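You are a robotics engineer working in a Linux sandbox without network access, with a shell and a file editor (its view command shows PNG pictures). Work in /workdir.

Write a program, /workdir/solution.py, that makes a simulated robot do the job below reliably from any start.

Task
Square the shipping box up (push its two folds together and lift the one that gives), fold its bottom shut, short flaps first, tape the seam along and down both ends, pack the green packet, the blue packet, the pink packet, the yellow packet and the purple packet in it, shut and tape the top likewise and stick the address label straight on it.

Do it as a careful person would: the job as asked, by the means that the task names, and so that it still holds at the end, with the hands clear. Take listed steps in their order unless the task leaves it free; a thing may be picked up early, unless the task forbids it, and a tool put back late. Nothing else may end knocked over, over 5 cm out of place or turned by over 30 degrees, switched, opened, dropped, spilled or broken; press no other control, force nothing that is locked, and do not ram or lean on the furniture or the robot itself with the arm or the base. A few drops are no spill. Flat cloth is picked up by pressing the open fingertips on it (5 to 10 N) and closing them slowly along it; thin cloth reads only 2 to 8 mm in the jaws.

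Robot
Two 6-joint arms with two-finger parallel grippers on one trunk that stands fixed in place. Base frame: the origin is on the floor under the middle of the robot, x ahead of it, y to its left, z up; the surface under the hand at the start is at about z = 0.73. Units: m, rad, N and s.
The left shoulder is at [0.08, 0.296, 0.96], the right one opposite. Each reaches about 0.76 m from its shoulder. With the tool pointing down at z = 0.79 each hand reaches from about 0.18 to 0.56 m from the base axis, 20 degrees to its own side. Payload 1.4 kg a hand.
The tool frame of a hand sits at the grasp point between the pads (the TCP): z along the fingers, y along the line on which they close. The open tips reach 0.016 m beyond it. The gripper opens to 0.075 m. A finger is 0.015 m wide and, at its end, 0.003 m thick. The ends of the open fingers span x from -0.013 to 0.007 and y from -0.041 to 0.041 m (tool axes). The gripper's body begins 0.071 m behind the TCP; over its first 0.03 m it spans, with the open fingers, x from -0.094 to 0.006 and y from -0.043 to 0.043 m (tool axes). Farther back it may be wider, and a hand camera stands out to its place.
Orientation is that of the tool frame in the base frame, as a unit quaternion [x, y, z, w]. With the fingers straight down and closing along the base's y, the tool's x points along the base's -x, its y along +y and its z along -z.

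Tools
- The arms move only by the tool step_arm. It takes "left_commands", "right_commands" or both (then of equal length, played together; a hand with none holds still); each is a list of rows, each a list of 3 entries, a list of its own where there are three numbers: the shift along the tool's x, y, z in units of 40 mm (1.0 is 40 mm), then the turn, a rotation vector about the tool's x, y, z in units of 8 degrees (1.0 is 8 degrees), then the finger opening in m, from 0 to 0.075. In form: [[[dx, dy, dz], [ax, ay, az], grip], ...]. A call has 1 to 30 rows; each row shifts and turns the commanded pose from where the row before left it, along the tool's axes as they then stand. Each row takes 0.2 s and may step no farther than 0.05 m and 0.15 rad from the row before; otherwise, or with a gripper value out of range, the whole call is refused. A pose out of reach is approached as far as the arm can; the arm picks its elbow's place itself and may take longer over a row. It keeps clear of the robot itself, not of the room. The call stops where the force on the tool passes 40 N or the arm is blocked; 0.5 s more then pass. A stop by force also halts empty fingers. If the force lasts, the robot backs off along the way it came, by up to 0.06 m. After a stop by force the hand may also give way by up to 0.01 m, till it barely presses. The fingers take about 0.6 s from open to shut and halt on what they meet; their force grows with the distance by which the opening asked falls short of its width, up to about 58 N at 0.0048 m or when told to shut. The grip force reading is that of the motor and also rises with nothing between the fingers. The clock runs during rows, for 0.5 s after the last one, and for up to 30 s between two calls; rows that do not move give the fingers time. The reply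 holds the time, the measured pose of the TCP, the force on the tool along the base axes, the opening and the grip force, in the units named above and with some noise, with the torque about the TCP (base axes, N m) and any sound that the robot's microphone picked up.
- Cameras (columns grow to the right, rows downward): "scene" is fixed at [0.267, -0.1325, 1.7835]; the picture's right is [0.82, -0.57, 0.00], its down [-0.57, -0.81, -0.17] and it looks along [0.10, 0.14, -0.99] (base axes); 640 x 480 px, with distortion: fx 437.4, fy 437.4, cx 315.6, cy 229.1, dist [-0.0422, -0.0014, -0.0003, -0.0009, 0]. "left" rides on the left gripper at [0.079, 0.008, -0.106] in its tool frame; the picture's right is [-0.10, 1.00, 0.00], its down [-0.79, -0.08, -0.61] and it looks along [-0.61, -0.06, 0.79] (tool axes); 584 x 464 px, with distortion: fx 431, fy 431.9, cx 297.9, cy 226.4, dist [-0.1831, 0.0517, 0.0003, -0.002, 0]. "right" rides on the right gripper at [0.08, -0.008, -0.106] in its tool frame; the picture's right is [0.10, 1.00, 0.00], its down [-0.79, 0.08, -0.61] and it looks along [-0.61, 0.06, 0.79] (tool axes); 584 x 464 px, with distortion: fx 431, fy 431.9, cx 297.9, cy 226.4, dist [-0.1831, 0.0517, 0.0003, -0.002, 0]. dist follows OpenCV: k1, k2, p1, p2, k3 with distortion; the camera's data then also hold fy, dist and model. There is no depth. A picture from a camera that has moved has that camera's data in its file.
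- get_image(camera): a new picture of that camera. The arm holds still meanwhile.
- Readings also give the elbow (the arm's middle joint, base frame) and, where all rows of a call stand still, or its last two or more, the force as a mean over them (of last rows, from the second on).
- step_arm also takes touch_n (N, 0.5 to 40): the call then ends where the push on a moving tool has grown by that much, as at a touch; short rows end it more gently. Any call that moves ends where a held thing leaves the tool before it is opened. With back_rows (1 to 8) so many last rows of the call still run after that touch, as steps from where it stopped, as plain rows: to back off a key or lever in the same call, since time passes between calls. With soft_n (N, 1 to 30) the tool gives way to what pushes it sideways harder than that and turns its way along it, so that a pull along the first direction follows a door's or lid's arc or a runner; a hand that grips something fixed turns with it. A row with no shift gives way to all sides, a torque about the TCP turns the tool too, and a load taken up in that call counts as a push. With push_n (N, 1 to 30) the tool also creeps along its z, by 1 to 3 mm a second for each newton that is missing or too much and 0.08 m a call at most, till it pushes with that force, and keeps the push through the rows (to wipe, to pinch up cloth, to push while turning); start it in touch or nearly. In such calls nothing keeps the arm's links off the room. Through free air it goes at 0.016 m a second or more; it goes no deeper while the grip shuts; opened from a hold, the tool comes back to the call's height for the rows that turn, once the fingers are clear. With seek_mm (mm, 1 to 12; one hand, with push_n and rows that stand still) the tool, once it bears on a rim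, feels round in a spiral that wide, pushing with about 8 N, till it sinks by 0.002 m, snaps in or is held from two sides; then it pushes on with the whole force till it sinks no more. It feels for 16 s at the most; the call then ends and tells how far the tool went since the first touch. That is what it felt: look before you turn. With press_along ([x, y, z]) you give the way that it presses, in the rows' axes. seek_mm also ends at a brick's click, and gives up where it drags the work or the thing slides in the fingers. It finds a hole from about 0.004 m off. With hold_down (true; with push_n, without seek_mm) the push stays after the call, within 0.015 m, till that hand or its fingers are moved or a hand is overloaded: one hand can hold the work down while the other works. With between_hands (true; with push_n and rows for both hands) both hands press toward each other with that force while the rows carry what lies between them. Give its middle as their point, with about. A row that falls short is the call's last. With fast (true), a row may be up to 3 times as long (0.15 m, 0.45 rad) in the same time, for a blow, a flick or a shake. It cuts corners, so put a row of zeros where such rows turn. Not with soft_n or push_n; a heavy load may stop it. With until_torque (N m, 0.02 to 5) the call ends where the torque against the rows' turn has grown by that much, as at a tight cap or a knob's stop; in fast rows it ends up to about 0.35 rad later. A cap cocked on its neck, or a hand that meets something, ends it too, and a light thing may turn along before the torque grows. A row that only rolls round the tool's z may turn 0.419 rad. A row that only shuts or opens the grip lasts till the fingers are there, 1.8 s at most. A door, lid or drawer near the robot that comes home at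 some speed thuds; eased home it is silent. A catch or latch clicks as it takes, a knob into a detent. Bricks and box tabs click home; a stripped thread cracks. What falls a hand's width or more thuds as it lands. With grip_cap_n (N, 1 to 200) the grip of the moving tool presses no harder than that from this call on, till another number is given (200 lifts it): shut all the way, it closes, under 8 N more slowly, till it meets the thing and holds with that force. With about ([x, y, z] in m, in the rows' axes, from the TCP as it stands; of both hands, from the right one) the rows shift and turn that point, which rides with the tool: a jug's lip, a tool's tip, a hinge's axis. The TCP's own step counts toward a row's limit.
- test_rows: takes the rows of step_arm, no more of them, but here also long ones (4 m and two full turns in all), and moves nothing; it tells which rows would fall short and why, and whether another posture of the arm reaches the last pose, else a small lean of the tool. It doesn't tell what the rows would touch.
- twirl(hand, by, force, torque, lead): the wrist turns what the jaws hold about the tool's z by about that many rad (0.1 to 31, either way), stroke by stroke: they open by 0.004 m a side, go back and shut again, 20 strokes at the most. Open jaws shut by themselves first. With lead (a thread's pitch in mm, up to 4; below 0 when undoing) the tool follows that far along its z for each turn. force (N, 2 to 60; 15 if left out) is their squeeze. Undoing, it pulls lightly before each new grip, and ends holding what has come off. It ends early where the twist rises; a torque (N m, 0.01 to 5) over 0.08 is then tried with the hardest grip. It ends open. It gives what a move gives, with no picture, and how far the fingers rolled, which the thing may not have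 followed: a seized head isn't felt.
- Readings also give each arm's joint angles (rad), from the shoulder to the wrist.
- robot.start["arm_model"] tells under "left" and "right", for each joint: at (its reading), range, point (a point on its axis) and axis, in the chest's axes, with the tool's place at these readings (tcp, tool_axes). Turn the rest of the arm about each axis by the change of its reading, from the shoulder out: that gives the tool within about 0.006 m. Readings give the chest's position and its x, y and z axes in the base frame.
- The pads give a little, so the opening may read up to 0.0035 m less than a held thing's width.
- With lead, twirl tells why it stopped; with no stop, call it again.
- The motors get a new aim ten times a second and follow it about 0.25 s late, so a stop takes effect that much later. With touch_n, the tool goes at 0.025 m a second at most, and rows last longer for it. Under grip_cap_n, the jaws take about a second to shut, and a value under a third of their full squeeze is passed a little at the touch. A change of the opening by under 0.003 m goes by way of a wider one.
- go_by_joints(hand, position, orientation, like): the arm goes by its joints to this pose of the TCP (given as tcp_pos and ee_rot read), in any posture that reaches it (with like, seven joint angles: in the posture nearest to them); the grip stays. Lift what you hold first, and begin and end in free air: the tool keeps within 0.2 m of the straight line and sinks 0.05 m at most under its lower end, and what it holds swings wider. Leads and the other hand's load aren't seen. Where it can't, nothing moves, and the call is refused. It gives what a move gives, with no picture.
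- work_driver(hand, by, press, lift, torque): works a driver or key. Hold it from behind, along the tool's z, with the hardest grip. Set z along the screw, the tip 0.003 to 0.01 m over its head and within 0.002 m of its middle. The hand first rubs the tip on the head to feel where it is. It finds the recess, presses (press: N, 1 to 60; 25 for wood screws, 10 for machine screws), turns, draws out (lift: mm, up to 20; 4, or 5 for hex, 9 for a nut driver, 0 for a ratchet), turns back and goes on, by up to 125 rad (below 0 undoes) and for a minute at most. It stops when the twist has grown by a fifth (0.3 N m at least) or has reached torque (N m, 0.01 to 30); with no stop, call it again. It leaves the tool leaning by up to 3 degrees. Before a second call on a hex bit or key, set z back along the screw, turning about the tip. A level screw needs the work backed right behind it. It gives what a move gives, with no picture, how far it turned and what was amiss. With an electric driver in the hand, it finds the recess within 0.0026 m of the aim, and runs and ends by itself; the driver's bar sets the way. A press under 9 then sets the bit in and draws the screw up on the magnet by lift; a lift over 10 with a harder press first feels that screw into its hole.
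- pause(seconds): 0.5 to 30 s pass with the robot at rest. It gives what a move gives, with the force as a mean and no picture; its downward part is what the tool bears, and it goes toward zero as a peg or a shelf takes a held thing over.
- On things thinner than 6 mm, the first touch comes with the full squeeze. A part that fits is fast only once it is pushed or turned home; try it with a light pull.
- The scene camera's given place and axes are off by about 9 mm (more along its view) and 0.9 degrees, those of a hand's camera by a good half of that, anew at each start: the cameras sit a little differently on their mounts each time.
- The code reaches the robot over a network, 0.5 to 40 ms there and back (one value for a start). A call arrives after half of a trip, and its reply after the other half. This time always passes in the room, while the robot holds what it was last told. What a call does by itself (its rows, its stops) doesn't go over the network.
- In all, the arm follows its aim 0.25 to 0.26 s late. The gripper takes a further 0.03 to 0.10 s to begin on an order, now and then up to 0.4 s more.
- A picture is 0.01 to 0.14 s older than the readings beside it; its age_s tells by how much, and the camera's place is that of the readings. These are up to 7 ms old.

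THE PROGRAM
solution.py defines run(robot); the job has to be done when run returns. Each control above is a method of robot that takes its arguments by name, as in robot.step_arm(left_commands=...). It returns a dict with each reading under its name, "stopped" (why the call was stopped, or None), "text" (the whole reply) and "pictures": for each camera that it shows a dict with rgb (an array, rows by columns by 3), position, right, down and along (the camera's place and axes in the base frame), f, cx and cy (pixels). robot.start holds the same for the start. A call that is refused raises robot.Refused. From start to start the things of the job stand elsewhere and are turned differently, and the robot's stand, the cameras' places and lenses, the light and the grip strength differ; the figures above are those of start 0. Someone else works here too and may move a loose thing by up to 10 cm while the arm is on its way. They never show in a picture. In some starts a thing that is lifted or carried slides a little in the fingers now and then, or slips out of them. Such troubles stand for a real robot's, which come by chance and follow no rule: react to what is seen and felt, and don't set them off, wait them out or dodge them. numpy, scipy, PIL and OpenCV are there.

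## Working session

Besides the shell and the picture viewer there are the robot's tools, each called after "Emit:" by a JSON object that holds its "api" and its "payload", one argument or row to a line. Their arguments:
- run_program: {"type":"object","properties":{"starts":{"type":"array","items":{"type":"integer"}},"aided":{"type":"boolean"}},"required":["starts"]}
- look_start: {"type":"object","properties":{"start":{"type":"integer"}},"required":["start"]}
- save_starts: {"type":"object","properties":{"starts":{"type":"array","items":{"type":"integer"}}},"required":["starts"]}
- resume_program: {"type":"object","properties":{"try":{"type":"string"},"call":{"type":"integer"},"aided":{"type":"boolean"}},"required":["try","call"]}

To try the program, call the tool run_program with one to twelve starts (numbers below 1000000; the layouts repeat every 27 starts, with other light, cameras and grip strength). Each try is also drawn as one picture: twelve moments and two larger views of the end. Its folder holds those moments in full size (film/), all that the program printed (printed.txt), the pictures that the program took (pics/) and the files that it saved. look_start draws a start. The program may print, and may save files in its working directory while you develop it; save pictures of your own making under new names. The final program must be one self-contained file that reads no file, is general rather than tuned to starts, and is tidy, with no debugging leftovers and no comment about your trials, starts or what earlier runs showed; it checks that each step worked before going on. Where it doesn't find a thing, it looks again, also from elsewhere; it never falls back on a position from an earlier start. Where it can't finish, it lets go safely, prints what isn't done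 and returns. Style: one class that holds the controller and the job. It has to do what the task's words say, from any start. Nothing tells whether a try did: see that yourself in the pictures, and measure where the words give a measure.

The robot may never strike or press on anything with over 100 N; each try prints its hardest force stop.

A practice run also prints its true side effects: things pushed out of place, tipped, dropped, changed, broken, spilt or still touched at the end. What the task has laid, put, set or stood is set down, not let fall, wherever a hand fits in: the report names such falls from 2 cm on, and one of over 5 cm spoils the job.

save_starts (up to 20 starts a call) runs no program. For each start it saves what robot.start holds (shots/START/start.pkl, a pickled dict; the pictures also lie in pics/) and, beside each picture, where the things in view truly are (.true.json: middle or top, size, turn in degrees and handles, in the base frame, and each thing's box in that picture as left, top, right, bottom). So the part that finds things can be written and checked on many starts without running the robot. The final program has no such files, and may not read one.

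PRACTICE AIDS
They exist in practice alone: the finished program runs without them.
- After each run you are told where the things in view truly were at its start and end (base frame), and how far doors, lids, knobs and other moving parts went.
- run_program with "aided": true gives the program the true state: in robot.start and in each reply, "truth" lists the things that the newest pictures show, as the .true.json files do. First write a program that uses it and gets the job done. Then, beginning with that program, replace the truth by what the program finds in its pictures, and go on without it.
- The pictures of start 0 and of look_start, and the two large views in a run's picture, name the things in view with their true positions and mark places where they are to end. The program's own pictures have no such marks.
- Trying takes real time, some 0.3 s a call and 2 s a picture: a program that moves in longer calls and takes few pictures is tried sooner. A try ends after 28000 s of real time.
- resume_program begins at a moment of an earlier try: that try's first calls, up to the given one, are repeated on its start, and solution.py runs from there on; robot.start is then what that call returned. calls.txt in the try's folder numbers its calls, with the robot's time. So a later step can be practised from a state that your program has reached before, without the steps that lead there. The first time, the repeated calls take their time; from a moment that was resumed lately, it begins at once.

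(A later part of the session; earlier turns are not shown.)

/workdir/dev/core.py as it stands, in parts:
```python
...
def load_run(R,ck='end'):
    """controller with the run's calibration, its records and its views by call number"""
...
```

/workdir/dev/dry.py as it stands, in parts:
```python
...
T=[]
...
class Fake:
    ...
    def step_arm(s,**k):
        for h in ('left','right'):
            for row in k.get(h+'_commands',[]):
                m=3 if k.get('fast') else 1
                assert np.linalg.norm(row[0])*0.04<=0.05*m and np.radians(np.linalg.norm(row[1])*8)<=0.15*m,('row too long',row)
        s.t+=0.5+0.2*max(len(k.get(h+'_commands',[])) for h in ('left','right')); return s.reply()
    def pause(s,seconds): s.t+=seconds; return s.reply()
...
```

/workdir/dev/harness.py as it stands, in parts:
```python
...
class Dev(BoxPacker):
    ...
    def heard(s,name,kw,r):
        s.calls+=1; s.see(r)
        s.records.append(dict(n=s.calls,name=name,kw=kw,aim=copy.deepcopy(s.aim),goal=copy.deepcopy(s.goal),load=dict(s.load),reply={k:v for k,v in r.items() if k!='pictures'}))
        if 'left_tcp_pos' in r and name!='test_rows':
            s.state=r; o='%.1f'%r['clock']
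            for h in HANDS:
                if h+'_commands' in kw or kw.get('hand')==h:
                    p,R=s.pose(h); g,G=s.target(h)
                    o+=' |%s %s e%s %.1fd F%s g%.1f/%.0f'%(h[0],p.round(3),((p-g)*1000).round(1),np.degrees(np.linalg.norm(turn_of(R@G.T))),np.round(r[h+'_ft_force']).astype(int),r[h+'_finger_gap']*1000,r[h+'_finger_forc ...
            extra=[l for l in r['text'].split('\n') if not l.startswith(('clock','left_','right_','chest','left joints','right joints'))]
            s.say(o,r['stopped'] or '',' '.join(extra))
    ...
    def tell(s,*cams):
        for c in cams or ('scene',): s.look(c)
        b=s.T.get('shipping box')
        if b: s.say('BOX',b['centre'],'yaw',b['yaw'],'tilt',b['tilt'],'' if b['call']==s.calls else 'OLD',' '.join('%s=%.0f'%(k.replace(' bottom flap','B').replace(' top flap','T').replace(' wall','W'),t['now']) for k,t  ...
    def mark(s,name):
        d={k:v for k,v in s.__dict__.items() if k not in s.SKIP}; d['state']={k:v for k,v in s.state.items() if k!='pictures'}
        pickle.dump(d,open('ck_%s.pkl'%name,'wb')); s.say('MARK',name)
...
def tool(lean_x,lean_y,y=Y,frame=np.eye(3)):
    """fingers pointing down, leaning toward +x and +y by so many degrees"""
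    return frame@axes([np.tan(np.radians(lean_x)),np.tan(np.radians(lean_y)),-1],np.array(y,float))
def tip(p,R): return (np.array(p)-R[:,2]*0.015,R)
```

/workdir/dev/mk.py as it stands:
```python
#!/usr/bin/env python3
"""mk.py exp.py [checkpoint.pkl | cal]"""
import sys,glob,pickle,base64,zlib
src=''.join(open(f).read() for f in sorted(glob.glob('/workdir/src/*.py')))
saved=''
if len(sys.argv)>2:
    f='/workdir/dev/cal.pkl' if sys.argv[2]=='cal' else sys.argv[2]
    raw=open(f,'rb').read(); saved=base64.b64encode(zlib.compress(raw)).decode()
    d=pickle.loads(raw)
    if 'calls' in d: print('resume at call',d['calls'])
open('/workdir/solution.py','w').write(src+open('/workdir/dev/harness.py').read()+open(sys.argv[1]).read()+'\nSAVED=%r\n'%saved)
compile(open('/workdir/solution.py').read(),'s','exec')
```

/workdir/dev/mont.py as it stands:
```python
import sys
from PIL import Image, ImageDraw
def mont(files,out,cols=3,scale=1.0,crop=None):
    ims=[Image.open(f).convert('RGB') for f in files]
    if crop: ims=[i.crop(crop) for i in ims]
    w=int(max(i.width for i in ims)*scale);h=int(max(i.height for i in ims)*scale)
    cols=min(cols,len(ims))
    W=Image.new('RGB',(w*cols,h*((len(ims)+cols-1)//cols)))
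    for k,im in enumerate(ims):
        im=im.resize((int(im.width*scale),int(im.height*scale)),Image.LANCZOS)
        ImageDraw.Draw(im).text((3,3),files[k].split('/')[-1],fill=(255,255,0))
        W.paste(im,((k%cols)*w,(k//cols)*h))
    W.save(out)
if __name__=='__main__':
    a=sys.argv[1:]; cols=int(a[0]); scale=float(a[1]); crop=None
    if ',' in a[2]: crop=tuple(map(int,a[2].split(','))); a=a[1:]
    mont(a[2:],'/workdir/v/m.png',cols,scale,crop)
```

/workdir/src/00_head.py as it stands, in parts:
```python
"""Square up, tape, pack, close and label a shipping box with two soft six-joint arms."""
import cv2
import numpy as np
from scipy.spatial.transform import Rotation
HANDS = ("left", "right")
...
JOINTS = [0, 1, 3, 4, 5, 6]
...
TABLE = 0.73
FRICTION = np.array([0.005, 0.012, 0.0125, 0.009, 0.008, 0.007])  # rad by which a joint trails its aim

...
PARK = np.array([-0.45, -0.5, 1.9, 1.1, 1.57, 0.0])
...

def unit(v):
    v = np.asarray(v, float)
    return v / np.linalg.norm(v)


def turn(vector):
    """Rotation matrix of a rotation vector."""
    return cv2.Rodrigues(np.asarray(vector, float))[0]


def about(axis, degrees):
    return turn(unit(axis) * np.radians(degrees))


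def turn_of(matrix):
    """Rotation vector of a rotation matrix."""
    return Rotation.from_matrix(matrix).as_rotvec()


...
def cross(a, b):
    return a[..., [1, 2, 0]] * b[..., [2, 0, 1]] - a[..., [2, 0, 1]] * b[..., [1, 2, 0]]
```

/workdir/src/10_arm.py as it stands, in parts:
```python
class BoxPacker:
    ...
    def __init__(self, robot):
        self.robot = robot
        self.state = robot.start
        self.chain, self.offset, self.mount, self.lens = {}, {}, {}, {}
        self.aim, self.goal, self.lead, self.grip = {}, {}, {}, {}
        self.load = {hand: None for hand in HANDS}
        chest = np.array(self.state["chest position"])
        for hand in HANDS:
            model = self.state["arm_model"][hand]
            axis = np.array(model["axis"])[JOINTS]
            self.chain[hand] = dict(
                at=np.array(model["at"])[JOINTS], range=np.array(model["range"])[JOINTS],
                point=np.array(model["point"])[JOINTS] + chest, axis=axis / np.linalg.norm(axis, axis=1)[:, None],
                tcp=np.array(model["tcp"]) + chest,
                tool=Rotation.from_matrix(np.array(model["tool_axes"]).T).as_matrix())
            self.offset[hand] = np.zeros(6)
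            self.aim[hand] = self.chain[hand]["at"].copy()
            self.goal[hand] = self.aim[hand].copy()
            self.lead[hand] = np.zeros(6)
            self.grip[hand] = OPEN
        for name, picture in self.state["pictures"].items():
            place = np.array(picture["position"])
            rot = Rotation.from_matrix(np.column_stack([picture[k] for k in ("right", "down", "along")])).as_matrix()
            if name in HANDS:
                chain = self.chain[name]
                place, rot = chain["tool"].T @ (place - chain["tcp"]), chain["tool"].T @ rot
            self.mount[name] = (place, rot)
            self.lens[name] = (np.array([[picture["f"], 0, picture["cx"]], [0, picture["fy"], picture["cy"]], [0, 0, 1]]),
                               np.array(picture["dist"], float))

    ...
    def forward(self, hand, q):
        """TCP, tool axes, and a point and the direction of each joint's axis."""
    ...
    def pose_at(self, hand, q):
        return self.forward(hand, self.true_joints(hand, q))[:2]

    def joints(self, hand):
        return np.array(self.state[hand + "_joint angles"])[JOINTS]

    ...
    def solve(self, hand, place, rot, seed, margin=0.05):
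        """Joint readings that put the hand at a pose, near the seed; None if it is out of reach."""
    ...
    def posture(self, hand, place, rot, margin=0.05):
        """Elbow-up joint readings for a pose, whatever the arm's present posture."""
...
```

View /workdir/v/m.png

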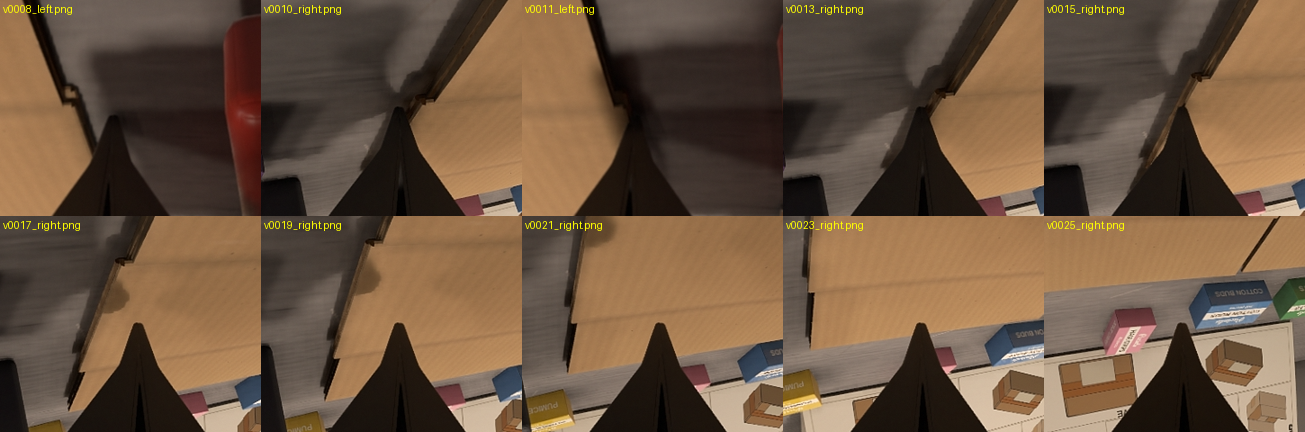

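```bash
cd /workdir && cat > /tmp/t.py <<'E'
exec(open('/workdir/dev/core.py').read())
A=[];B=[]
for R in ('runs/008_start9','runs/010_start9','runs/011_start9','runs/012_start9'):
    b,rec,V=load_run(R)
    for h in HANDS:
        for r in rec:
            if h+'_commands' not in r['kw']: continue
            if r['reply']['stopped']: break
            q=np.array(r['reply'][h+'_joint angles'])[JOINTS]
            tcp,_,pts,sp=b.forward(h,q); J=np.vstack([cross(sp,tcp-pts).T,sp.T])
            tau=-J.T@np.r_[r['reply'][h+'_ft_force'],r['reply'][h+'_moment']]
            A.append(r['aim'][h]-q);B.append(tau)
A=np.array(A);B=np.array(B)
for j in range(6):
    k=np.polyfit(A[:,j],B[:,j],1); print(j,k,np.std(B[:,j]-np.polyval(k,A[:,j])),np.abs(A[:,j]).max(),np.abs(B[:,j]).max())
    o=np.argsort(-np.abs(A[:,j]))[:8]; print('   ',[(round(A[i,j]*1000),round(B[i,j],2)) for i in o])
E
python3 /tmp/t.py | sed 's/np.float64//g'
```

```text
0 [69.2284 -0.0164] 0.4301216943063331 0.08940483410408254 6.02114520280986
    [(89, (6.02)), (64, (5.65)), (40, (2.43)), (33, (2.38)), (25, (1.75)), (21, (1.84)), (19, (1.22)), (16, (1.09))]
1 [67.342   0.1959] 0.8083415077101349 0.11259942035326886 8.786367507228064
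    [(113, (8.79)), (109, (8.49)), (93, (7.44)), (87, (6.09)), (79, (5.79)), (73, (4.73)), (52, (5.49)), (41, (2.04))]
2 [77.9967 -0.074 ] 0.6171271217151276 0.03631907288517011 2.6460804124384727
    [(36, (2.08)), (32, (1.32)), (31, (0.97)), (-29, (-2.29)), (25, (1.54)), (-25, (-2.65)), (21, (2.32)), (19, (1.04))]
3 [9.0739 0.0538] 0.6532772930482255 0.17838632184302283 2.033266477378691
    [(-178, (-2.03)), (-121, (-1.92)), (-99, (-0.04)), (-87, (-0.81)), (-80, (-0.97)), (-72, (-0.78)), (-66, (-0.81)), (-40, (-1.39))]
4 [11.2413 -0.0032] 0.23150179873040827 0.14795045365503556 1.906684170472814
    [(148, (1.91)), (144, (1.3)), (120, (1.41)), (108, (1.26)), (100, (1.31)), (81, (1.04)), (43, (-0.17)), (-22, (-0.47))]
5 [11.9102 -0.0101] 0.09257377020795302 0.019740877529665635 0.29867087110797536
    [(20, (0.27)), (-19, (-0.07)), (18, (0.15)), (-17, (-0.09)), (14, (0.17)), (-13, (-0.08)), (-13, (-0.1)), (-13, (-0.17))]
```

```bash
cd /workdir
python3 - <<'E'
import re
s=open('/workdir/src/00_head.py').read()
s=s.replace("FRICTION = np","STIFFNESS = np.array([80.0, 80.0, 80.0, 10.0, 10.0, 10.0])  # N m per rad\nFRICTION = np")
open('/workdir/src/00_head.py','w').write(s)
s=open('/workdir/src/10_arm.py').read()
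s=s.replace("        self.load = {hand: None for hand in HANDS}\n","        self.load = {hand: None for hand in HANDS}\n        self.push = {hand: np.zeros(6) for hand in HANDS}\n")
open('/workdir/src/10_arm.py','w').write(s)
E
cat > src/20_move.py <<'E'
    # ---------------------------------------------------------------- motion

    def wrench_map(self, hand, q):
        """Joint torques per force and torque at the TCP, and the wrench that bears the hand's load."""
        tcp, rot, points, spins = self.forward(hand, q + self.offset[hand])
        mass, centre = self.load[hand] or (0.0, np.zeros(3))
        weight = 9.81 * mass * Z
        return np.hstack([cross(spins, tcp - points), spins]), np.r_[weight, cross(rot @ centre, weight)]

    def effort(self, hand):
        """The force with which the hand pushes, from how far its joints trail their aim."""
        q = self.joints(hand)
        jac, load = self.wrench_map(hand, q)
        torque = STIFFNESS * (self.aim[hand] - q - 0.7 * self.lead[hand]) - jac @ load
        trust = 1 / (STIFFNESS * FRICTION)
        return np.linalg.lstsq(jac[:, :3] * trust[:, None], torque * trust, rcond=None)[0]

    def send(self, tracks, **options):
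        """Play tracks (hand -> a row each of joints, opening and push). False if the robot stopped early."""
        count = max(len(track) for track in tracks.values())
        for first in range(0, count, 30):
            commands = {}
            for hand, track in tracks.items():
                place, rot = self.forward(hand, self.aim[hand])[:2]
                low, high = self.chain[hand]["range"].T
                rows = []
                for i in range(first, min(count, first + 30)):
                    q, self.grip[hand], self.push[hand] = track[min(i, len(track) - 1)]
                    self.lead[hand] = np.clip(self.lead[hand] + 4 * (q - self.goal[hand]), -FRICTION, FRICTION)
                    jac, load = self.wrench_map(hand, q)
                    aim = np.clip(q + self.lead[hand] + jac @ (self.push[hand] + load) / STIFFNESS, low + 0.02, high - 0.02)
                    while True:
                        new_place, new_rot = self.forward(hand, aim)[:2]
                        shift, twist = rot.T @ (new_place - place), turn_of(rot.T @ new_rot)
                        if np.linalg.norm(shift) < 0.049 and np.linalg.norm(twist) < 0.148:
                            break
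                        aim = aim + 0.15 * (self.aim[hand] - aim)
                    self.goal[hand], self.aim[hand] = q, aim
                    rows.append([(shift / 0.04).tolist(), (np.degrees(twist) / 8).tolist(), float(self.grip[hand])])
                    place, rot = new_place, new_rot
                commands[hand + "_commands"] = rows
            self.state = self.robot.step_arm(**commands, **options)
            if self.state["stopped"] or "out of reach" in self.state["text"]:
                for hand in tracks:
                    self.goal[hand], self.aim[hand] = self.joints(hand), self.joints(hand)
                    self.lead[hand], self.push[hand] = np.zeros(6), np.zeros(6)
                return False
        return True

    @staticmethod
    def rows_between(a, b, speed):
        """How many rows it takes from one pose to another."""
        return max(np.linalg.norm(b[0] - a[0]) / min(0.034, speed * 0.2),
                   np.linalg.norm(turn_of(a[1].T @ b[1])) / min(0.095, speed * 0.8 + 0.02))

    def swing(self, speed=0.2, **goals):
        """Go to joint readings on straight lines in joint space."""
        count = 1
        for hand, q in goals.items():
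            poses = [self.forward(hand, self.goal[hand] + (q - self.goal[hand]) * s) for s in np.linspace(0, 1, 9)]
            count = max(count, int(np.ceil(8 * max(self.rows_between(a, b, speed) for a, b in zip(poses, poses[1:])))))
        return self.send({hand: [(self.goal[hand] + (q - self.goal[hand]) * (i + 1) / count, self.grip[hand], np.zeros(6))
                                 for i in range(count)] for hand, q in goals.items()})

    def plan(self, routes, speed=0.1, seeds=None):
        """Tracks along straight lines through waypoints; None if out of reach."""
        q = {hand: (seeds or self.goal)[hand] for hand in routes}
        here = {hand: Way(*self.pose_at(hand, q[hand]), self.grip[hand], self.push[hand]) for hand in routes}
        tracks = {hand: [] for hand in routes}
        for k in range(max(len(route) for route in routes.values())):
            there, count = {}, 1
            for hand, route in routes.items():
                way = Way(*route[min(k, len(route) - 1)])
                there[hand] = way._replace(opening=here[hand].opening if way.opening is None else way.opening,
                                           push=np.r_[way.push, np.zeros(3)][:6])
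                count = max(count, self.rows_between(here[hand], way, speed),
                            np.linalg.norm((there[hand].push - here[hand].push)[:3]) / (1 + 10 * speed))
            count = int(np.ceil(count))
            for hand in routes:
                a, b = here[hand], there[hand]
                twist = turn_of(a.rot.T @ b.rot)
                for s in np.arange(1, count + 1) / count:
                    step = self.solve(hand, a.place + (b.place - a.place) * s, a.rot @ turn(twist * s), q[hand])
                    if step is None or np.abs(step - q[hand]).max() > 0.45:
                        return None
                    q[hand] = step
                    tracks[hand].append((step, b.opening, a.push + (b.push - a.push) * s))
            here = there
        return tracks

    def move(self, speed=0.1, wait=0, options=None, **routes):
        """Move one hand or both through a waypoint or a list of them."""
        tracks = self.plan({hand: route if isinstance(route, list) else [route] for hand, route in routes.items()}, speed)
        if tracks is None:
            raise RuntimeError("a pose is out of reach")
        return self.send({hand: track + track[-1:] * wait for hand, track in tracks.items()}, **(options or {}))

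    def fingers(self, wait=3, options=None, **openings):
        return self.send({hand: [(self.goal[hand], opening, self.push[hand])] * wait for hand, opening in openings.items()},
                         **(options or {}))

    def reach(self, speed=0.2, **ways):
        """Swing to waypoints in free air."""
        goals = {hand: self.posture(hand, *way[:2]) for hand, way in ways.items()}
        if any(q is None for q in goals.values()):
            raise RuntimeError("a pose is out of reach")
        self.grip.update({hand: way[2] for hand, way in ways.items() if Way(*way).opening is not None})
        return self.swing(speed, **goals)

E
python3 - <<'E'
s=open('/workdir/src/00_head.py').read()
s=s.replace('import cv2\n','from collections import namedtuple\n\nimport cv2\n')
s=s.replace("\n\n\ndef unit",'''

# A waypoint: the TCP, the tool's axes, the opening (None keeps it) and the force (and torque) to push with.
Way = namedtuple("Way", "place rot opening push", defaults=(None, (0.0, 0.0, 0.0)))


def unit''')
open('/workdir/src/00_head.py','w').write(s)
s=open('/workdir/dev/harness.py').read()
s=s.replace("np.round(r[h+'_ft_force']).astype(int)","s.effort(h).round(1)").replace("def tip(p,R): return (np.array(p)-R[:,2]*0.015,R)","def tip(p,R,g=None,f=(0,0,0)): return Way(np.array(p)-R[:,2]*0.015,R,g,np.array(f,float))")
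s=s.replace("load=dict(s.load),","load=dict(s.load),push=dict(s.push),lead=dict(s.lead),").replace("'left joints','right joints'","'left joints','right joints','stops so far'")
open('/workdir/dev/harness.py','w').write(s)
import pickle
c=pickle.load(open('/workdir/dev/cal.pkl','rb')); print([list(v) for v in c.values()][0])
E
cat > dev/e2.py <<'E'
def main(d):
    d.swing(left=PARK,right=PARK); d.tell()
    b=d.T['shipping box']; c=np.array(b['centre']); F=about(Z,b['yaw']+90); c[2]=TABLE
    P=lambda x,y,z:c+F@[x,y,z]
    RL=tool(15,-12,frame=F); RR=tool(30,25,frame=F)
    pl=lambda y,z,f=0,R=RL:tip(P(-0.03,y,z),R,0.0,F@[0,-f,0])
    pr=lambda y,z,f=0,up=0,R=RR:tip(P(-0.03,y,z),R,0.0,F@[0,f,up])
    d.reach(left=pl(0.13,0.09),right=pr(-0.302,0.1))
    d.move(left=pl(0.13,0.025),right=pr(-0.302,0.025))
    d.move(0.015,left=pl(0.13,0.006),right=pr(-0.302,0.009))
    d.move(0.02,left=pl(0.125,0.006,1),right=pr(-0.292,0.009,1)); d.tell('right')
    d.move(0.02,left=pl(0.125,0.006,8),right=pr(-0.292,0.009,8)); d.tell('right')
    for up in (1.5,3,4.5):
        d.move(0.02,right=pr(-0.292,0.009,8,up)); d.tell('right')
    arc=lambda a,f:pr(-0.12-0.17*np.cos(np.radians(a))-0.006*np.sin(np.radians(a)),0.009+0.16*np.sin(np.radians(a)),f,3*np.cos(np.radians(a)))
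    for a,f in ((4,8),(10,7),(20,6),(30,4),(40,3)):
        d.move(0.02,right=arc(a,f),left=pl(0.125,0.006,f)); d.tell('right')
    d.mark('s60')
E
dev/mk.py dev/e2.py cal && dev/dry.py 9 | tail -5
```

```text
['chain', 'offset', 'mount']
dry: 23 s, 25 calls
```

Emit:
{"api": "run_program", "payload": {
  "starts": [9],
  "aided": true
}}

```text
start 9: the program ran to its end; ended at 25 s after 25 calls; force stops 0; side effects: parcel right is still touched; parcel left is still touched; picture: runs/013_start9/film.png
truly, at the start (base frame, m): shipping box middle [0.415, 0.185, 0.732], turned -90.0 degrees; green packet middle [0.61, 0.27, 0.746], turned -87.0 degrees; shipping box inside top [0.37, 0.185, 0.818], turned -90.0 degrees; blue packet middle [0.61, 0.15, 0.745], turned -92.0 degrees; pink packet middle [0.654, 0.033, 0.742], turned -7.0 degrees; yellow packet middle [0.651, -0.132, 0.744], turned -78.0 degrees; purple packet middle [0.391, -0.2, 0.742], turned 75.0 degrees; address label middle [0.48, -0.2, 0.805], turned -90.0 degrees; shipping box back bottom flap middle [0.321, 0.015, 0.742], turned to 0.0 degrees (shut 90.0, open 0.0); shipping box back wall middle [0.415, 0.015, 0.742], turned to 178.0 degrees (shut 90.0, open 0.0); shipping box left bottom flap middle [0.325, 0.22, 0.739], turned to 0.0 degrees (shut 90.0, open 0.0); shipping box back top flap middle [0.509, 0.015, 0.742], turned to 0.0 degrees (shut 90.0, open 0.0); label feeder middle [0.506, -0.2, 0.767], turned -90.0 degrees; shipping box front bottom flap middle [0.321, 0.185, 0.732], turned to 0.0 degrees (shut 90.0, open 0.0); shipping box left wall middle [0.415, 0.22, 0.739], turned to 2.0 degrees (shut 90.0, open 0.0); shipping box left top flap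 middle [0.505, 0.22, 0.739], turned to 0.0 degrees (shut 90.0, open 0.0)
truly, at the end (base frame, m): shipping box middle [0.419, 0.194, 0.763], turned -88.0 degrees; green packet middle [0.61, 0.27, 0.746], turned -87.0 degrees; shipping box inside top [0.373, 0.215, 0.847], turned -88.0 degrees; blue packet middle [0.61, 0.15, 0.745], turned -92.0 degrees; pink packet middle [0.654, 0.033, 0.742], turned -7.0 degrees; yellow packet middle [0.651, -0.132, 0.744], turned -78.0 degrees; purple packet middle [0.391, -0.2, 0.742], turned 75.0 degrees; address label middle [0.48, -0.2, 0.805], turned -90.0 degrees; shipping box left wall middle [0.418, 0.229, 0.76], turned to 2.0 degrees (shut 90.0, open 0.0); shipping box left bottom flap middle [0.328, 0.227, 0.76], turned to 0.0 degrees (shut 90.0, open 0.0); shipping box right wall middle [0.425, -0.004, 0.819], turned to 2.0 degrees (shut 90.0, open 0.0); shipping box right bottom flap middle [0.335, -0.006, 0.819], turned to -0.0 degrees (shut 90.0, open 0.0); shipping box front bottom flap middle [0.325, 0.191, 0.763], turned to 0.0 degrees (shut 90.0, open 0.0); shipping box back wall middle [0.424, 0.032, 0.816], turned to 178.0 degrees (shut 90.0, open 0.0); shipping box back bottom flap middle [0.33, 0.029, 0.816], turned to 0.0 degrees (shut 90.0, open 0.0); shipping box left top flap middle [0.507, 0.232, 0.76], turned to 0.0 degrees (shut 90.0, open 0.0)
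truly, parts that move: shipping box back bottom flap turns from 90 (shut) to 0 (open) degrees: 0 at the start, 0 to 0 on the way, 0 at the end; shipping box back wall turns from 90 (shut) to 0 (open) degrees: 178 at the start, 178 to 178 on the way, 178 at the end; shipping box left bottom flap turns from 90 (shut) to 0 (open) degrees: 0 at the start, 0 to 0 on the way, 0 at the end; shipping box back top flap turns from 90 (shut) to 0 (open) degrees: 0 at the start, 0 to 0 on the way, 0 at the end; shipping box front bottom flap turns from 90 (shut) to 0 (open) degrees: 0 at the start, 0 to 0 on the way, 0 at the end; shipping box left wall turns from 90 (shut) to 0 (open) degrees: 2 at the start, 2 to 2 on the way, 2 at the end; shipping box left top flap turns from 90 (shut) to 0 (open) degrees: 0 at the start, 0 to 0 on the way, 0 at the end; shipping box right wall turns from 90 (shut) to 0 (open) degrees: 2 at the start, 2 to 2 on the way, 2 at the end
```

```bash
cd /workdir && R=runs/013_start9; cat $R/log.txt | cut -c1-190 | tail -n +5; python3 dev/mont.py 5 0.9 150,60,440,300 $(ls $R/v*_right.png | tail -10)
```

```text
#5 9.9 |l [0.379 0.317 0.749] e[-2.4 -0.8 -0.9] 0.5d F[ 0.2 -0.1 -1. ] g0.0/40 |r [ 0.375 -0.123  0.749] e[-2.6 -0.7 -1.6] 0.5d F[ 0.7  0.7 -1.6] g0.0/41  
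#6 11.2 |l [0.377 0.311 0.749] e[-4.1 -2.4 -1.2] 0.9d F[ 0.2 -0.6 -0.5] g0.0/41 |r [ 0.38  -0.11   0.752] e[2.3 2.8 1.4] 0.5d F[ 0.1  0.8 -0.4] g0.0/40  
#7 BOX [0.415, 0.186, 0.732] yaw -90.0 tilt 0  backB=0 backW=178 frontB=0 leftB=0 leftT=0 leftW=2 rightB=-0 rightW=2
#8 13.0 |l [0.376 0.307 0.748] e[-5.3 -5.8 -1.8] 1.4d F[-0.  -6.8  0.8] g0.0/40 |r [ 0.381 -0.108  0.753] e[2.5 5.1 1.8] 0.8d F[-0.2  6.9  0.7] g0.0/40  
#9 BOX [0.415, 0.187, 0.732] yaw -90.0 tilt 0  backB=0 backW=178 frontB=0 leftB=0 leftT=0 leftW=2 rightB=-0 rightW=2
#10 14.1 |r [ 0.381 -0.108  0.753] e[3.1 5.  2. ] 0.8d F[-0.3  7.   2.3] g0.0/40  
#11 BOX [0.415, 0.187, 0.732] yaw -90.0 tilt 0  backB=0 backW=178 frontB=0 leftB=0 leftT=0 leftW=2 rightB=-0 rightW=2
#12 15.0 |r [ 0.382 -0.107  0.753] e[3.9 5.2 2.4] 0.8d F[-0.4  6.9  3.9] g0.0/41  
#13 BOX [0.415, 0.187, 0.732] yaw -90.0 tilt 0  backB=0 backW=178 frontB=0 leftB=0 leftT=0 leftW=2 rightB=-0 rightW=2
#14 16.0 |r [ 0.386 -0.106  0.756] e[7.8 6.3 4.7] 1.6d F[-1.1  6.6  5.8] g0.0/40  
#15 BOX [0.416, 0.187, 0.732] yaw -89.0 tilt 0  backB=0 backW=178 frontB=0 leftB=0 leftT=0 leftW=2 rightB=-0 rightW=2
#16 17.2 |l [0.376 0.308 0.748] e[-5.3 -5.3 -1.9] 1.3d F[-0.  -6.9  1. ] g0.0/40 |r [ 0.391 -0.106  0.772] e[12.7  5.   9.9] 2.9d F[-1.   7.7  2.3] g0.0/40  
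#17 BOX [0.418, 0.188, 0.737] yaw -88.0 tilt 3  backB=0 backW=178 frontB=0 leftB=0 leftW=2 rightB=-0 rightW=2
#18 18.8 |l [0.377 0.308 0.749] e[-4.5 -4.8 -1.4] 1.0d F[-0.  -6.   0.7] g0.0/40 |r [ 0.392 -0.104  0.79 ] e[14.5  4.8 11.2] 3.3d F[-1.   7.   1.5] g0.0/40  
#19 BOX [0.419, 0.189, 0.743] yaw -88.0 tilt 5  backB=0 backW=178 frontB=0 leftB=0 leftW=2 rightB=-0 rightW=2
#20 20.8 |l [0.377 0.309 0.749] e[-4.5 -4.2 -1.5] 0.9d F[-0.  -5.2  0.9] g0.0/40 |r [ 0.393 -0.1    0.819] e[15.1  2.5 13.1] 3.6d F[ 0.3  7.7 -1.7] g0.0/40  
#21 BOX [0.419, 0.19, 0.751] yaw -88.0 tilt 9  backB=0 backW=178 frontB=0 leftB=0 leftT=0 leftW=2 rightB=-0 rightW=2
#22 22.8 |l [0.377 0.31  0.749] e[-4.6 -3.  -1.6] 0.8d F[ 0.1 -3.5  0.7] g0.0/40 |r [ 0.391 -0.095  0.84 ] e[12.5 -4.6  9.3] 3.2d F[-0.3  6.7 -0.4] g0.0/41  
#23 BOX [0.419, 0.192, 0.757] yaw -88.0 tilt 12  backB=0 backW=178 frontB=0 leftB=0 leftT=0 leftW=2 rightB=-0 rightW=2
#24 24.8 |l [0.377 0.311 0.748] e[-4.7 -1.9 -1.7] 0.9d F[ 0.1 -2.7  0.4] g0.0/40 |r [ 0.391 -0.089  0.86 ] e[ 12.8 -14.    5.8] 4.3d F[-0.3  7.7 -0.8] g0.0/40  
#25 BOX [0.419, 0.194, 0.763] yaw -88.0 tilt 15  backB=0 backW=178 frontB=0 leftB=0 leftT=0 leftW=2 rightB=-0 rightW=2
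#25 MARK s60
#25 MARK end
```

View /workdir/v/m.png

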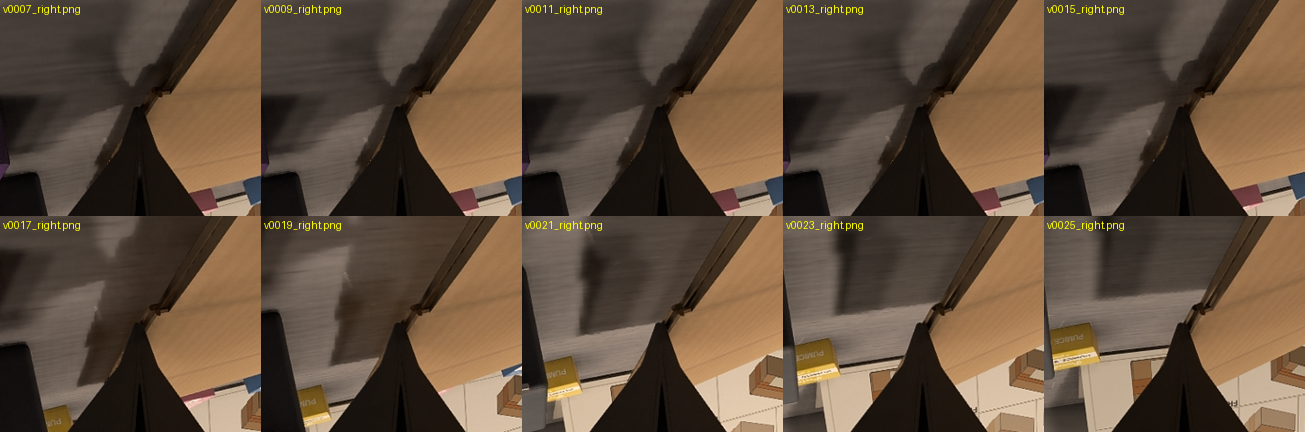

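```bash
cd /workdir && cat > /tmp/t.py <<'E'
exec(open('/workdir/dev/core.py').read())
b,rec,V=load_run('runs/013_start9')
for n,v in V.items():
    if n in(9,25): print(n,json.dumps(v['truth'].get('right wall')),json.dumps(v['truth'].get('shipping box')),json.dumps(v['truth'].get('left wall')))
E
python3 /tmp/t.py
cat > dev/e2.py <<'E'
def main(d):
    d.swing(left=PARK,right=PARK); d.tell()
    b=d.T['shipping box']; c=np.array(b['centre']); F=about(Z,b['yaw']+90); c[2]=TABLE
    P=lambda x,y,z:c+F@[x,y,z]
    RL=tool(15,-12,frame=F); RR=tool(30,20,frame=F)
    pl=lambda y,z,f=0,R=RL:tip(P(-0.025,y,z),R,0.0,F@[0,-f,0])
    pr=lambda y,z,f=0,up=0,R=RR:tip(P(-0.03,y,z),R,0.0,F@[0,f,up])
    d.reach(left=pl(0.13,0.09),right=pr(-0.302,0.1))
    d.move(left=pl(0.13,0.025),right=pr(-0.302,0.025))
    d.move(0.015,left=pl(0.13,0.006),right=pr(-0.302,0.008))
    d.move(0.02,left=pl(0.122,0.006,1),right=pr(-0.29,0.008,1)); d.tell('right')
    d.move(0.02,left=pl(0.122,0.006,8),right=pr(-0.29,0.008,8)); d.tell('right')
    d.move(0.02,right=pr(-0.29,0.018,8,1.5)); d.tell('right')
    for f in (11,14,17,20,23,26):
        d.move(0.02,left=pl(0.122,0.006,f),right=pr(-0.29,0.018,f,1.5)); d.tell('right')
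        if d.T['right wall']['now']>10: break
    d.tell('left','scene')
E
dev/mk.py dev/e2.py cal && dev/dry.py 9 | tail -5
```

```text
9 {"name": "shipping box right wall", "centre": [0.416, -0.019, 0.735], "moves": "turns", "axis": [-1.0, 0.0, 0.0], "pivot": [0.415, 0.067, 0.733], "now": 2.0, "shut_open": [90.0, 0.0]} {"name": "shipping box", "centre": [0.415, 0.187, 0.732], "size": [0.24, 0.101, 0.004], "yaw": -90.0, "tilt": 0, "foot_top_z": [0.73, 0.734]} {"name": "shipping box left wall", "centre": [0.415, 0.222, 0.739], "moves": "turns", "axis": [-1.0, 0.0, 0.0], "pivot": [0.415, 0.137, 0.74], "now": 2.0, "shut_open": [90.0, 0.0]}
25 {"name": "shipping box right wall", "centre": [0.425, -0.004, 0.819], "moves": "turns", "axis": [-1.0, -0.03, 0.0], "pivot": [0.422, 0.078, 0.796], "now": 2.0, "shut_open": [90.0, 0.0]} {"name": "shipping box", "centre": [0.419, 0.194, 0.763], "size": [0.24, 0.101, 0.004], "yaw": -88.0, "tilt": 15, "foot_top_z": [0.73, 0.796]} {"name": "shipping box left wall", "centre": [0.418, 0.229, 0.76], "moves": "turns", "axis": [-1.0, -0.03, 0.0], "pivot": [0.42, 0.148, 0.784], "now": 2.0, "shut_open": [90.0, 0.0]}
    if d.T['right wall']['now']>10: break
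       ~~~^^^^^^^^^^^^^^
KeyError: 'right wall'

dry: 15 s, 13 calls
```

Emit:
{"api": "run_program", "payload": {
  "starts": [9],
  "aided": true
}}

```text
start 9: the program ran to its end; ended at 21 s after 25 calls; force stops 0; side effects: parcel is still touched; parcel right is still touched; parcel left is still touched; picture: runs/014_start9/film.png
truly, at the start (base frame, m): shipping box middle [0.415, 0.185, 0.732], turned -90.0 degrees; green packet middle [0.61, 0.27, 0.746], turned -87.0 degrees; shipping box inside top [0.37, 0.185, 0.818], turned -90.0 degrees; blue packet middle [0.61, 0.15, 0.745], turned -92.0 degrees; pink packet middle [0.654, 0.033, 0.742], turned -7.0 degrees; yellow packet middle [0.651, -0.132, 0.744], turned -78.0 degrees; purple packet middle [0.391, -0.2, 0.742], turned 75.0 degrees; address label middle [0.48, -0.2, 0.805], turned -90.0 degrees; shipping box back bottom flap middle [0.321, 0.015, 0.742], turned to 0.0 degrees (shut 90.0, open 0.0); shipping box back wall middle [0.415, 0.015, 0.742], turned to 178.0 degrees (shut 90.0, open 0.0); shipping box left bottom flap middle [0.325, 0.22, 0.739], turned to 0.0 degrees (shut 90.0, open 0.0); shipping box back top flap middle [0.509, 0.015, 0.742], turned to 0.0 degrees (shut 90.0, open 0.0); label feeder middle [0.506, -0.2, 0.767], turned -90.0 degrees; shipping box front bottom flap middle [0.321, 0.185, 0.732], turned to 0.0 degrees (shut 90.0, open 0.0); shipping box left wall middle [0.415, 0.22, 0.739], turned to 2.0 degrees (shut 90.0, open 0.0); shipping box left top flap middle [0.505, 0.22, 0.739], turned to 0.0 degrees (shut 90.0, open 0.0)
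truly, at the end (base frame, m): shipping box middle [0.417, 0.187, 0.732], turned -89.0 degrees; green packet middle [0.61, 0.27, 0.746], turned -87.0 degrees; shipping box inside top [0.372, 0.187, 0.818], turned -89.0 degrees; blue packet middle [0.61, 0.15, 0.745], turned -92.0 degrees; pink packet middle [0.654, 0.033, 0.742], turned -7.0 degrees; yellow packet middle [0.651, -0.132, 0.744], turned -78.0 degrees; purple packet middle [0.391, -0.2, 0.742], turned 75.0 degrees; address label middle [0.48, -0.2, 0.805], turned -90.0 degrees; shipping box left wall middle [0.416, 0.223, 0.747], turned to 7.4 degrees (shut 90.0, open 0.0); shipping box right wall middle [0.419, -0.018, 0.743], turned to 7.4 degrees (shut 90.0, open 0.0); shipping box left bottom flap middle [0.326, 0.222, 0.747], turned to 0.0 degrees (shut 90.0, open 0.0); shipping box right bottom flap middle [0.329, -0.018, 0.743], turned to -0.0 degrees (shut 90.0, open 0.0); shipping box back wall middle [0.419, 0.019, 0.758], turned to 172.6 degrees (shut 90.0, open 0.0); shipping box back bottom flap middle [0.325, 0.017, 0.758], turned to 0.0 degrees (shut 90.0, open 0.0); shipping box front bottom flap middle [0.323, 0.186, 0.732], turned to 0.0 degrees (shut 90.0, open 0.0); shipping box left top flap middle [0.506, 0.224, 0.747], turned to 0.0 degrees (shut 90.0, open 0.0)
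truly, parts that move: shipping box back bottom flap turns from 90 (shut) to 0 (open) degrees: 0 at the start, 0 to 0 on the way, 0 at the end; shipping box back wall turns from 90 (shut) to 0 (open) degrees: 178 at the start, 172.6 to 178 on the way, 172.6 at the end; shipping box left bottom flap turns from 90 (shut) to 0 (open) degrees: 0 at the start, 0 to 0 on the way, 0 at the end; shipping box back top flap turns from 90 (shut) to 0 (open) degrees: 0 at the start, 0 to 0 on the way, 0 at the end; shipping box front bottom flap turns from 90 (shut) to 0 (open) degrees: 0 at the start, 0 to 0 on the way, 0 at the end; shipping box left wall turns from 90 (shut) to 0 (open) degrees: 2 at the start, 2 to 7.4 on the way, 7.4 at the end; shipping box left top flap turns from 90 (shut) to 0 (open) degrees: 0 at the start, 0 to 0 on the way, 0 at the end; shipping box right wall turns from 90 (shut) to 0 (open) degrees: 2 at the start, 2 to 7.4 on the way, 7.4 at the end
```

```bash
cd /workdir && R=runs/014_start9; cat $R/log.txt | cut -c1-190 | tail -n +5; python3 dev/mont.py 4 0.55 $(ls $R/v*.png | tail -8)
```

```text
#5 9.8 |l [0.383 0.318 0.749] e[-3.1  0.1 -1.3] 0.4d F[ 0.2 -0.3 -0.7] g0.0/40 |r [ 0.375 -0.122  0.748] e[-3.  -0.7 -2.2] 0.4d F[ 0.2  0.1 -0.8] g0.0/41  
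#6 11.2 |l [0.383 0.309 0.749] e[-3.1 -1.4 -1.5] 0.6d F[ 0.1 -0.7  0. ] g0.0/41 |r [ 0.38  -0.109  0.751] e[2.6 0.7 0.1] 0.1d F[ 0.3  1.3 -0.5] g0.0/40  
#7 BOX [0.415, 0.186, 0.732] yaw -90.0 tilt 0  backB=0 backW=178 frontB=0 leftB=0 leftT=0 leftW=2 rightB=-0 rightW=2
#8 13.0 |l [0.383 0.306 0.749] e[-3.4 -3.6 -1.5] 0.9d F[-0.  -7.2  0.4] g0.0/40 |r [ 0.381 -0.106  0.752] e[3.3 3.1 1.2] 0.4d F[ 0.3  7.9 -0.3] g0.0/40  
#9 BOX [0.415, 0.186, 0.732] yaw -90.0 tilt 0  backB=0 backW=178 frontB=0 leftB=0 leftT=0 leftW=2 rightB=-0 rightW=2
#10 14.2 |r [ 0.384 -0.106  0.764] e[5.7 3.9 3.3] 1.1d F[-0.9  7.   2.9] g0.0/40  
#11 BOX [0.416, 0.187, 0.735] yaw -90.0 tilt 2  backB=0 backW=178 frontB=0 leftB=0 leftT=0 leftW=2 rightB=-0 rightW=2
#12 15.4 |l [0.382 0.306 0.748] e[-3.8 -4.  -1.9] 0.8d F[ -0.2 -10.1   1.2] g0.0/40 |r [ 0.384 -0.104  0.765] e[5.8 5.3 4.8] 1.3d F[-0.9 10.   2.8] g0.0/40  
#13 BOX [0.416, 0.187, 0.735] yaw -90.0 tilt 2  backB=0 backW=178 frontB=0 leftB=0 leftT=0 leftW=2 rightB=-0 rightW=2
#14 16.6 |l [0.382 0.305 0.749] e[-4.  -5.  -1.5] 0.9d F[ -0.3 -12.9   1.3] g0.0/40 |r [ 0.384 -0.104  0.765] e[6.  5.4 4.9] 1.4d F[-0.9 12.9  3. ] g0.0/40  
#15 BOX [0.416, 0.187, 0.735] yaw -90.0 tilt 2  backB=0 backW=178 frontB=0 leftB=0 leftT=0 leftW=2 rightB=-0 rightW=2
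#16 17.7 |l [0.382 0.304 0.749] e[-3.9 -6.1 -1.4] 1.1d F[ -0.4 -15.6   1.6] g0.0/40 |r [ 0.384 -0.103  0.766] e[5.8 6.5 5.6] 1.5d F[-0.9 15.8  2.9] g0.0/40  
#17 BOX [0.416, 0.187, 0.736] yaw -90.0 tilt 2  backB=0 backW=178 frontB=0 leftB=0 leftT=0 leftW=2 rightB=-0 rightW=2
#18 18.9 |l [0.382 0.303 0.748] e[-4.6 -6.6 -1.9] 1.3d F[ -0.4 -18.5   1.7] g0.0/40 |r [ 0.385 -0.102  0.767] e[6.8 7.3 6.4] 1.7d F[-1.  18.6  3.1] g0.0/40  
#19 BOX [0.416, 0.187, 0.736] yaw -90.0 tilt 2  backB=0 backW=178 frontB=0 leftB=0 leftT=0 leftW=2 rightB=-0 rightW=2
#20 20.1 |l [0.382 0.303 0.749] e[-4.6 -7.4 -1.3] 1.4d F[ -0.4 -21.4   1.4] g0.0/40 |r [ 0.385 -0.101  0.768] e[7.4 8.9 7.3] 2.1d F[-1.4 21.1  3.6] g0.0/39  
#21 BOX [0.417, 0.187, 0.732] yaw -89.0 tilt 0  backB=0 backW=173 frontB=0 leftB=0 leftT=0 leftW=7 rightB=-0 rightW=7
#22 21.3 |l [0.382 0.302 0.749] e[-4.5 -7.7 -1.3] 1.5d F[ -0.5 -24.3   1.4] g0.0/40 |r [ 0.386 -0.1    0.77 ] e[8.  9.5 9.2] 2.4d F[-0.9 24.5  2.5] g0.0/40  
#23 BOX [0.417, 0.187, 0.732] yaw -89.0 tilt 0  backB=0 backW=173 frontB=0 leftB=0 leftT=0 leftW=7 rightB=-0 rightW=7
#25 BOX [0.417, 0.187, 0.732] yaw -89.0 tilt 0  backB=0 backW=173 frontB=0 leftB=0 leftT=0 leftW=7 rightB=-0 rightW=7
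#25 MARK end
```

View /workdir/v/m.png

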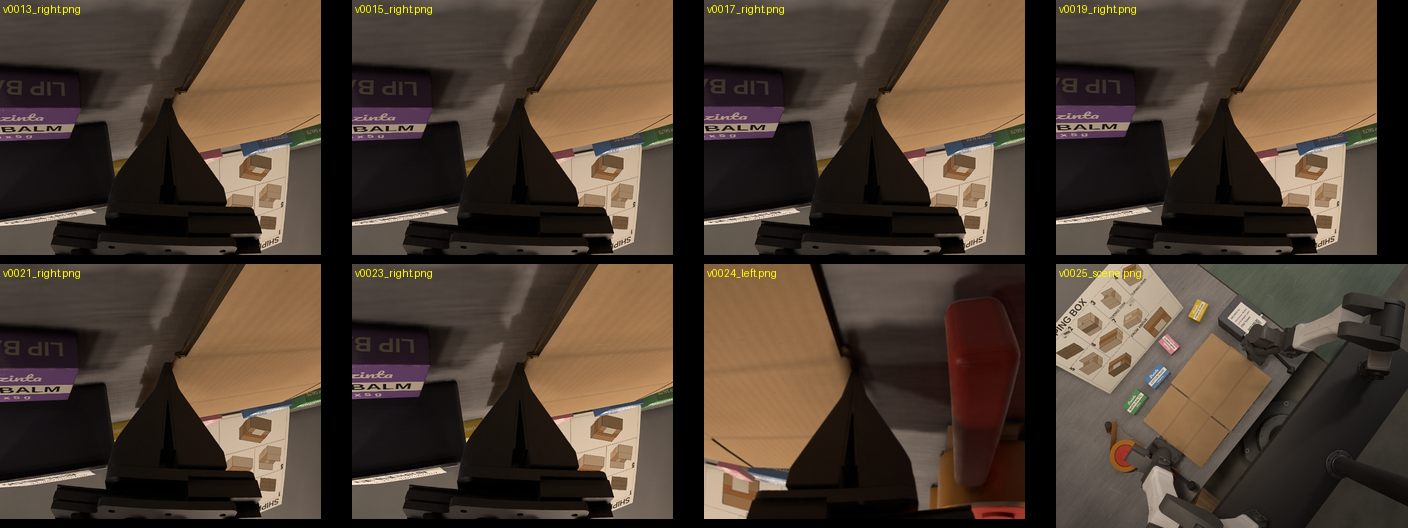

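```bash
cd /workdir
cat > dev/e2.py <<'E'
def main(d):
    d.swing(left=PARK,right=PARK); d.tell()
    b=d.T['shipping box']; c=np.array(b['centre']); F=about(Z,b['yaw']+90); c[2]=TABLE
    P=lambda x,y,z:c+F@[x,y,z]
    RL=tool(15,-12,frame=F); RR=tool(30,20,frame=F)
    pl=lambda y,z,f=0,R=RL:tip(P(-0.025,y,z),R,0.0,F@[0,-f,0])
    pr=lambda y,z,f=0,up=0,R=RR:tip(P(-0.03,y,z),R,0.0,F@[0,f,up])
    d.reach(left=pl(0.13,0.09),right=pr(-0.302,0.1))
    d.move(left=pl(0.13,0.025),right=pr(-0.302,0.025))
    d.move(0.015,left=pl(0.13,0.006),right=pr(-0.302,0.008))
    d.move(0.02,left=[pl(0.122,0.006,1),pl(0.122,0.006,8)],right=[pr(-0.29,0.008,1),pr(-0.29,0.008,8),pr(-0.29,0.022,8,1)])
    d.move(0.1,left=pl(0.122,0.006,26),right=pr(-0.29,0.022,26,1)); d.tell('right')
    def arc(a,f,shift,ly,lly,up=1):
        s,k=np.sin(np.radians(a)),np.cos(np.radians(a))
        return dict(left=pl(0.122-shift,0.006,f,tool(15,-lly,frame=F)),right=pr(-0.12-0.17*k-shift,0.001+0.165*s,f,up,tool(30-a/9,ly,frame=F)))
    for a in ((8,12,0,20,12),(15,9,0.003,20,12),(25,6,0.008,22,12),(40,5,0.02,25,18),(55,4,0.04,30,25),(70,3,0.06,35,35),(85,3,0.08,35,42),(95,3,0.085,35,45),(105,3,0.09,35,50)):
        d.move(0.04,**arc(*a)); d.tell('right','scene')
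    d.mark('s105')
    for a in ((95,0,0.09,35,50),(85,0,0.09,35,50),(70,0,0.09,35,50)):
        d.move(0.04,right=arc(*a)['right']); d.tell()
    d.pause=d.robot.pause(seconds=10); d.pause=0; d.tell()
E
dev/mk.py dev/e2.py cal && dev/dry.py 9 | tail -5
```

```text
dry: 42 s, 43 calls
```

Emit:
{"api": "run_program", "payload": {
  "starts": [9],
  "aided": true
}}

```text
start 9: the program ran to its end; ended at 46 s after 43 calls; force stops 3, the hardest at 40 N; side effects: parcel left is still touched; parcel right is still touched; picture: runs/015_start9/film.png
truly, at the start (base frame, m): shipping box middle [0.415, 0.185, 0.732], turned -90.0 degrees; green packet middle [0.61, 0.27, 0.746], turned -87.0 degrees; shipping box inside top [0.37, 0.185, 0.818], turned -90.0 degrees; blue packet middle [0.61, 0.15, 0.745], turned -92.0 degrees; pink packet middle [0.654, 0.033, 0.742], turned -7.0 degrees; yellow packet middle [0.651, -0.132, 0.744], turned -78.0 degrees; purple packet middle [0.391, -0.2, 0.742], turned 75.0 degrees; address label middle [0.48, -0.2, 0.805], turned -90.0 degrees; shipping box back bottom flap middle [0.321, 0.015, 0.742], turned to 0.0 degrees (shut 90.0, open 0.0); shipping box back wall middle [0.415, 0.015, 0.742], turned to 178.0 degrees (shut 90.0, open 0.0); shipping box left bottom flap middle [0.325, 0.22, 0.739], turned to 0.0 degrees (shut 90.0, open 0.0); shipping box back top flap middle [0.509, 0.015, 0.742], turned to 0.0 degrees (shut 90.0, open 0.0); label feeder middle [0.506, -0.2, 0.767], turned -90.0 degrees; shipping box front bottom flap middle [0.321, 0.185, 0.732], turned to 0.0 degrees (shut 90.0, open 0.0); shipping box left wall middle [0.415, 0.22, 0.739], turned to 2.0 degrees (shut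 90.0, open 0.0); shipping box left top flap middle [0.505, 0.22, 0.739], turned to 0.0 degrees (shut 90.0, open 0.0)
truly, at the end (base frame, m): shipping box middle [0.429, 0.122, 0.762], turned -92.0 degrees; green packet middle [0.61, 0.27, 0.746], turned -87.0 degrees; shipping box inside top [0.385, 0.146, 0.846], turned -92.0 degrees; blue packet middle [0.61, 0.15, 0.745], turned -92.0 degrees; pink packet middle [0.654, 0.033, 0.742], turned -7.0 degrees; yellow packet middle [0.651, -0.132, 0.744], turned -78.0 degrees; purple packet middle [0.391, -0.2, 0.742], turned 75.0 degrees; address label middle [0.48, -0.2, 0.805], turned -90.0 degrees; shipping box right wall middle [0.422, -0.044, 0.864], turned to 39.9 degrees (shut 90.0, open 0.0); shipping box right bottom flap middle [0.333, -0.04, 0.863], turned to -0.0 degrees (shut 90.0, open 0.0); shipping box left wall middle [0.432, 0.191, 0.804], turned to 39.9 degrees (shut 90.0, open 0.0); shipping box left bottom flap middle [0.342, 0.195, 0.804], turned to 0.0 degrees (shut 90.0, open 0.0); shipping box back wall middle [0.425, 0.025, 0.905], turned to 140.1 degrees (shut 90.0, open 0.0); shipping box back bottom flap middle [0.331, 0.029, 0.905], turned to 0.0 degrees (shut 90.0, open 0.0); shipping box front bottom flap middle [0.335, 0.126, 0.762], turned to 0.0 degrees (shut 90.0, open 0.0); shipping box right top flap middle [0.512, -0.047, 0.863], turned to -0.0 degrees (shut 90.0, open 0.0)
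truly, parts that move: shipping box back bottom flap turns from 90 (shut) to 0 (open) degrees: 0 at the start, 0 to 0 on the way, 0 at the end; shipping box back wall turns from 90 (shut) to 0 (open) degrees: 178 at the start, 119.2 to 178 on the way, 140.1 at the end; shipping box left bottom flap turns from 90 (shut) to 0 (open) degrees: 0 at the start, 0 to 0 on the way, 0 at the end; shipping box back top flap turns from 90 (shut) to 0 (open) degrees: 0 at the start, 0 to 0 on the way, 0 at the end; shipping box front bottom flap turns from 90 (shut) to 0 (open) degrees: 0 at the start, 0 to 0 on the way, 0 at the end; shipping box left wall turns from 90 (shut) to 0 (open) degrees: 2 at the start, 2 to 60.8 on the way, 39.9 at the end; shipping box left top flap turns from 90 (shut) to 0 (open) degrees: 0 at the start, 0 to 0 on the way, 0 at the end; shipping box right wall turns from 90 (shut) to 0 (open) degrees: 7.5 at the start, 7.5 to 60.8 on the way, 39.9 at the end
```

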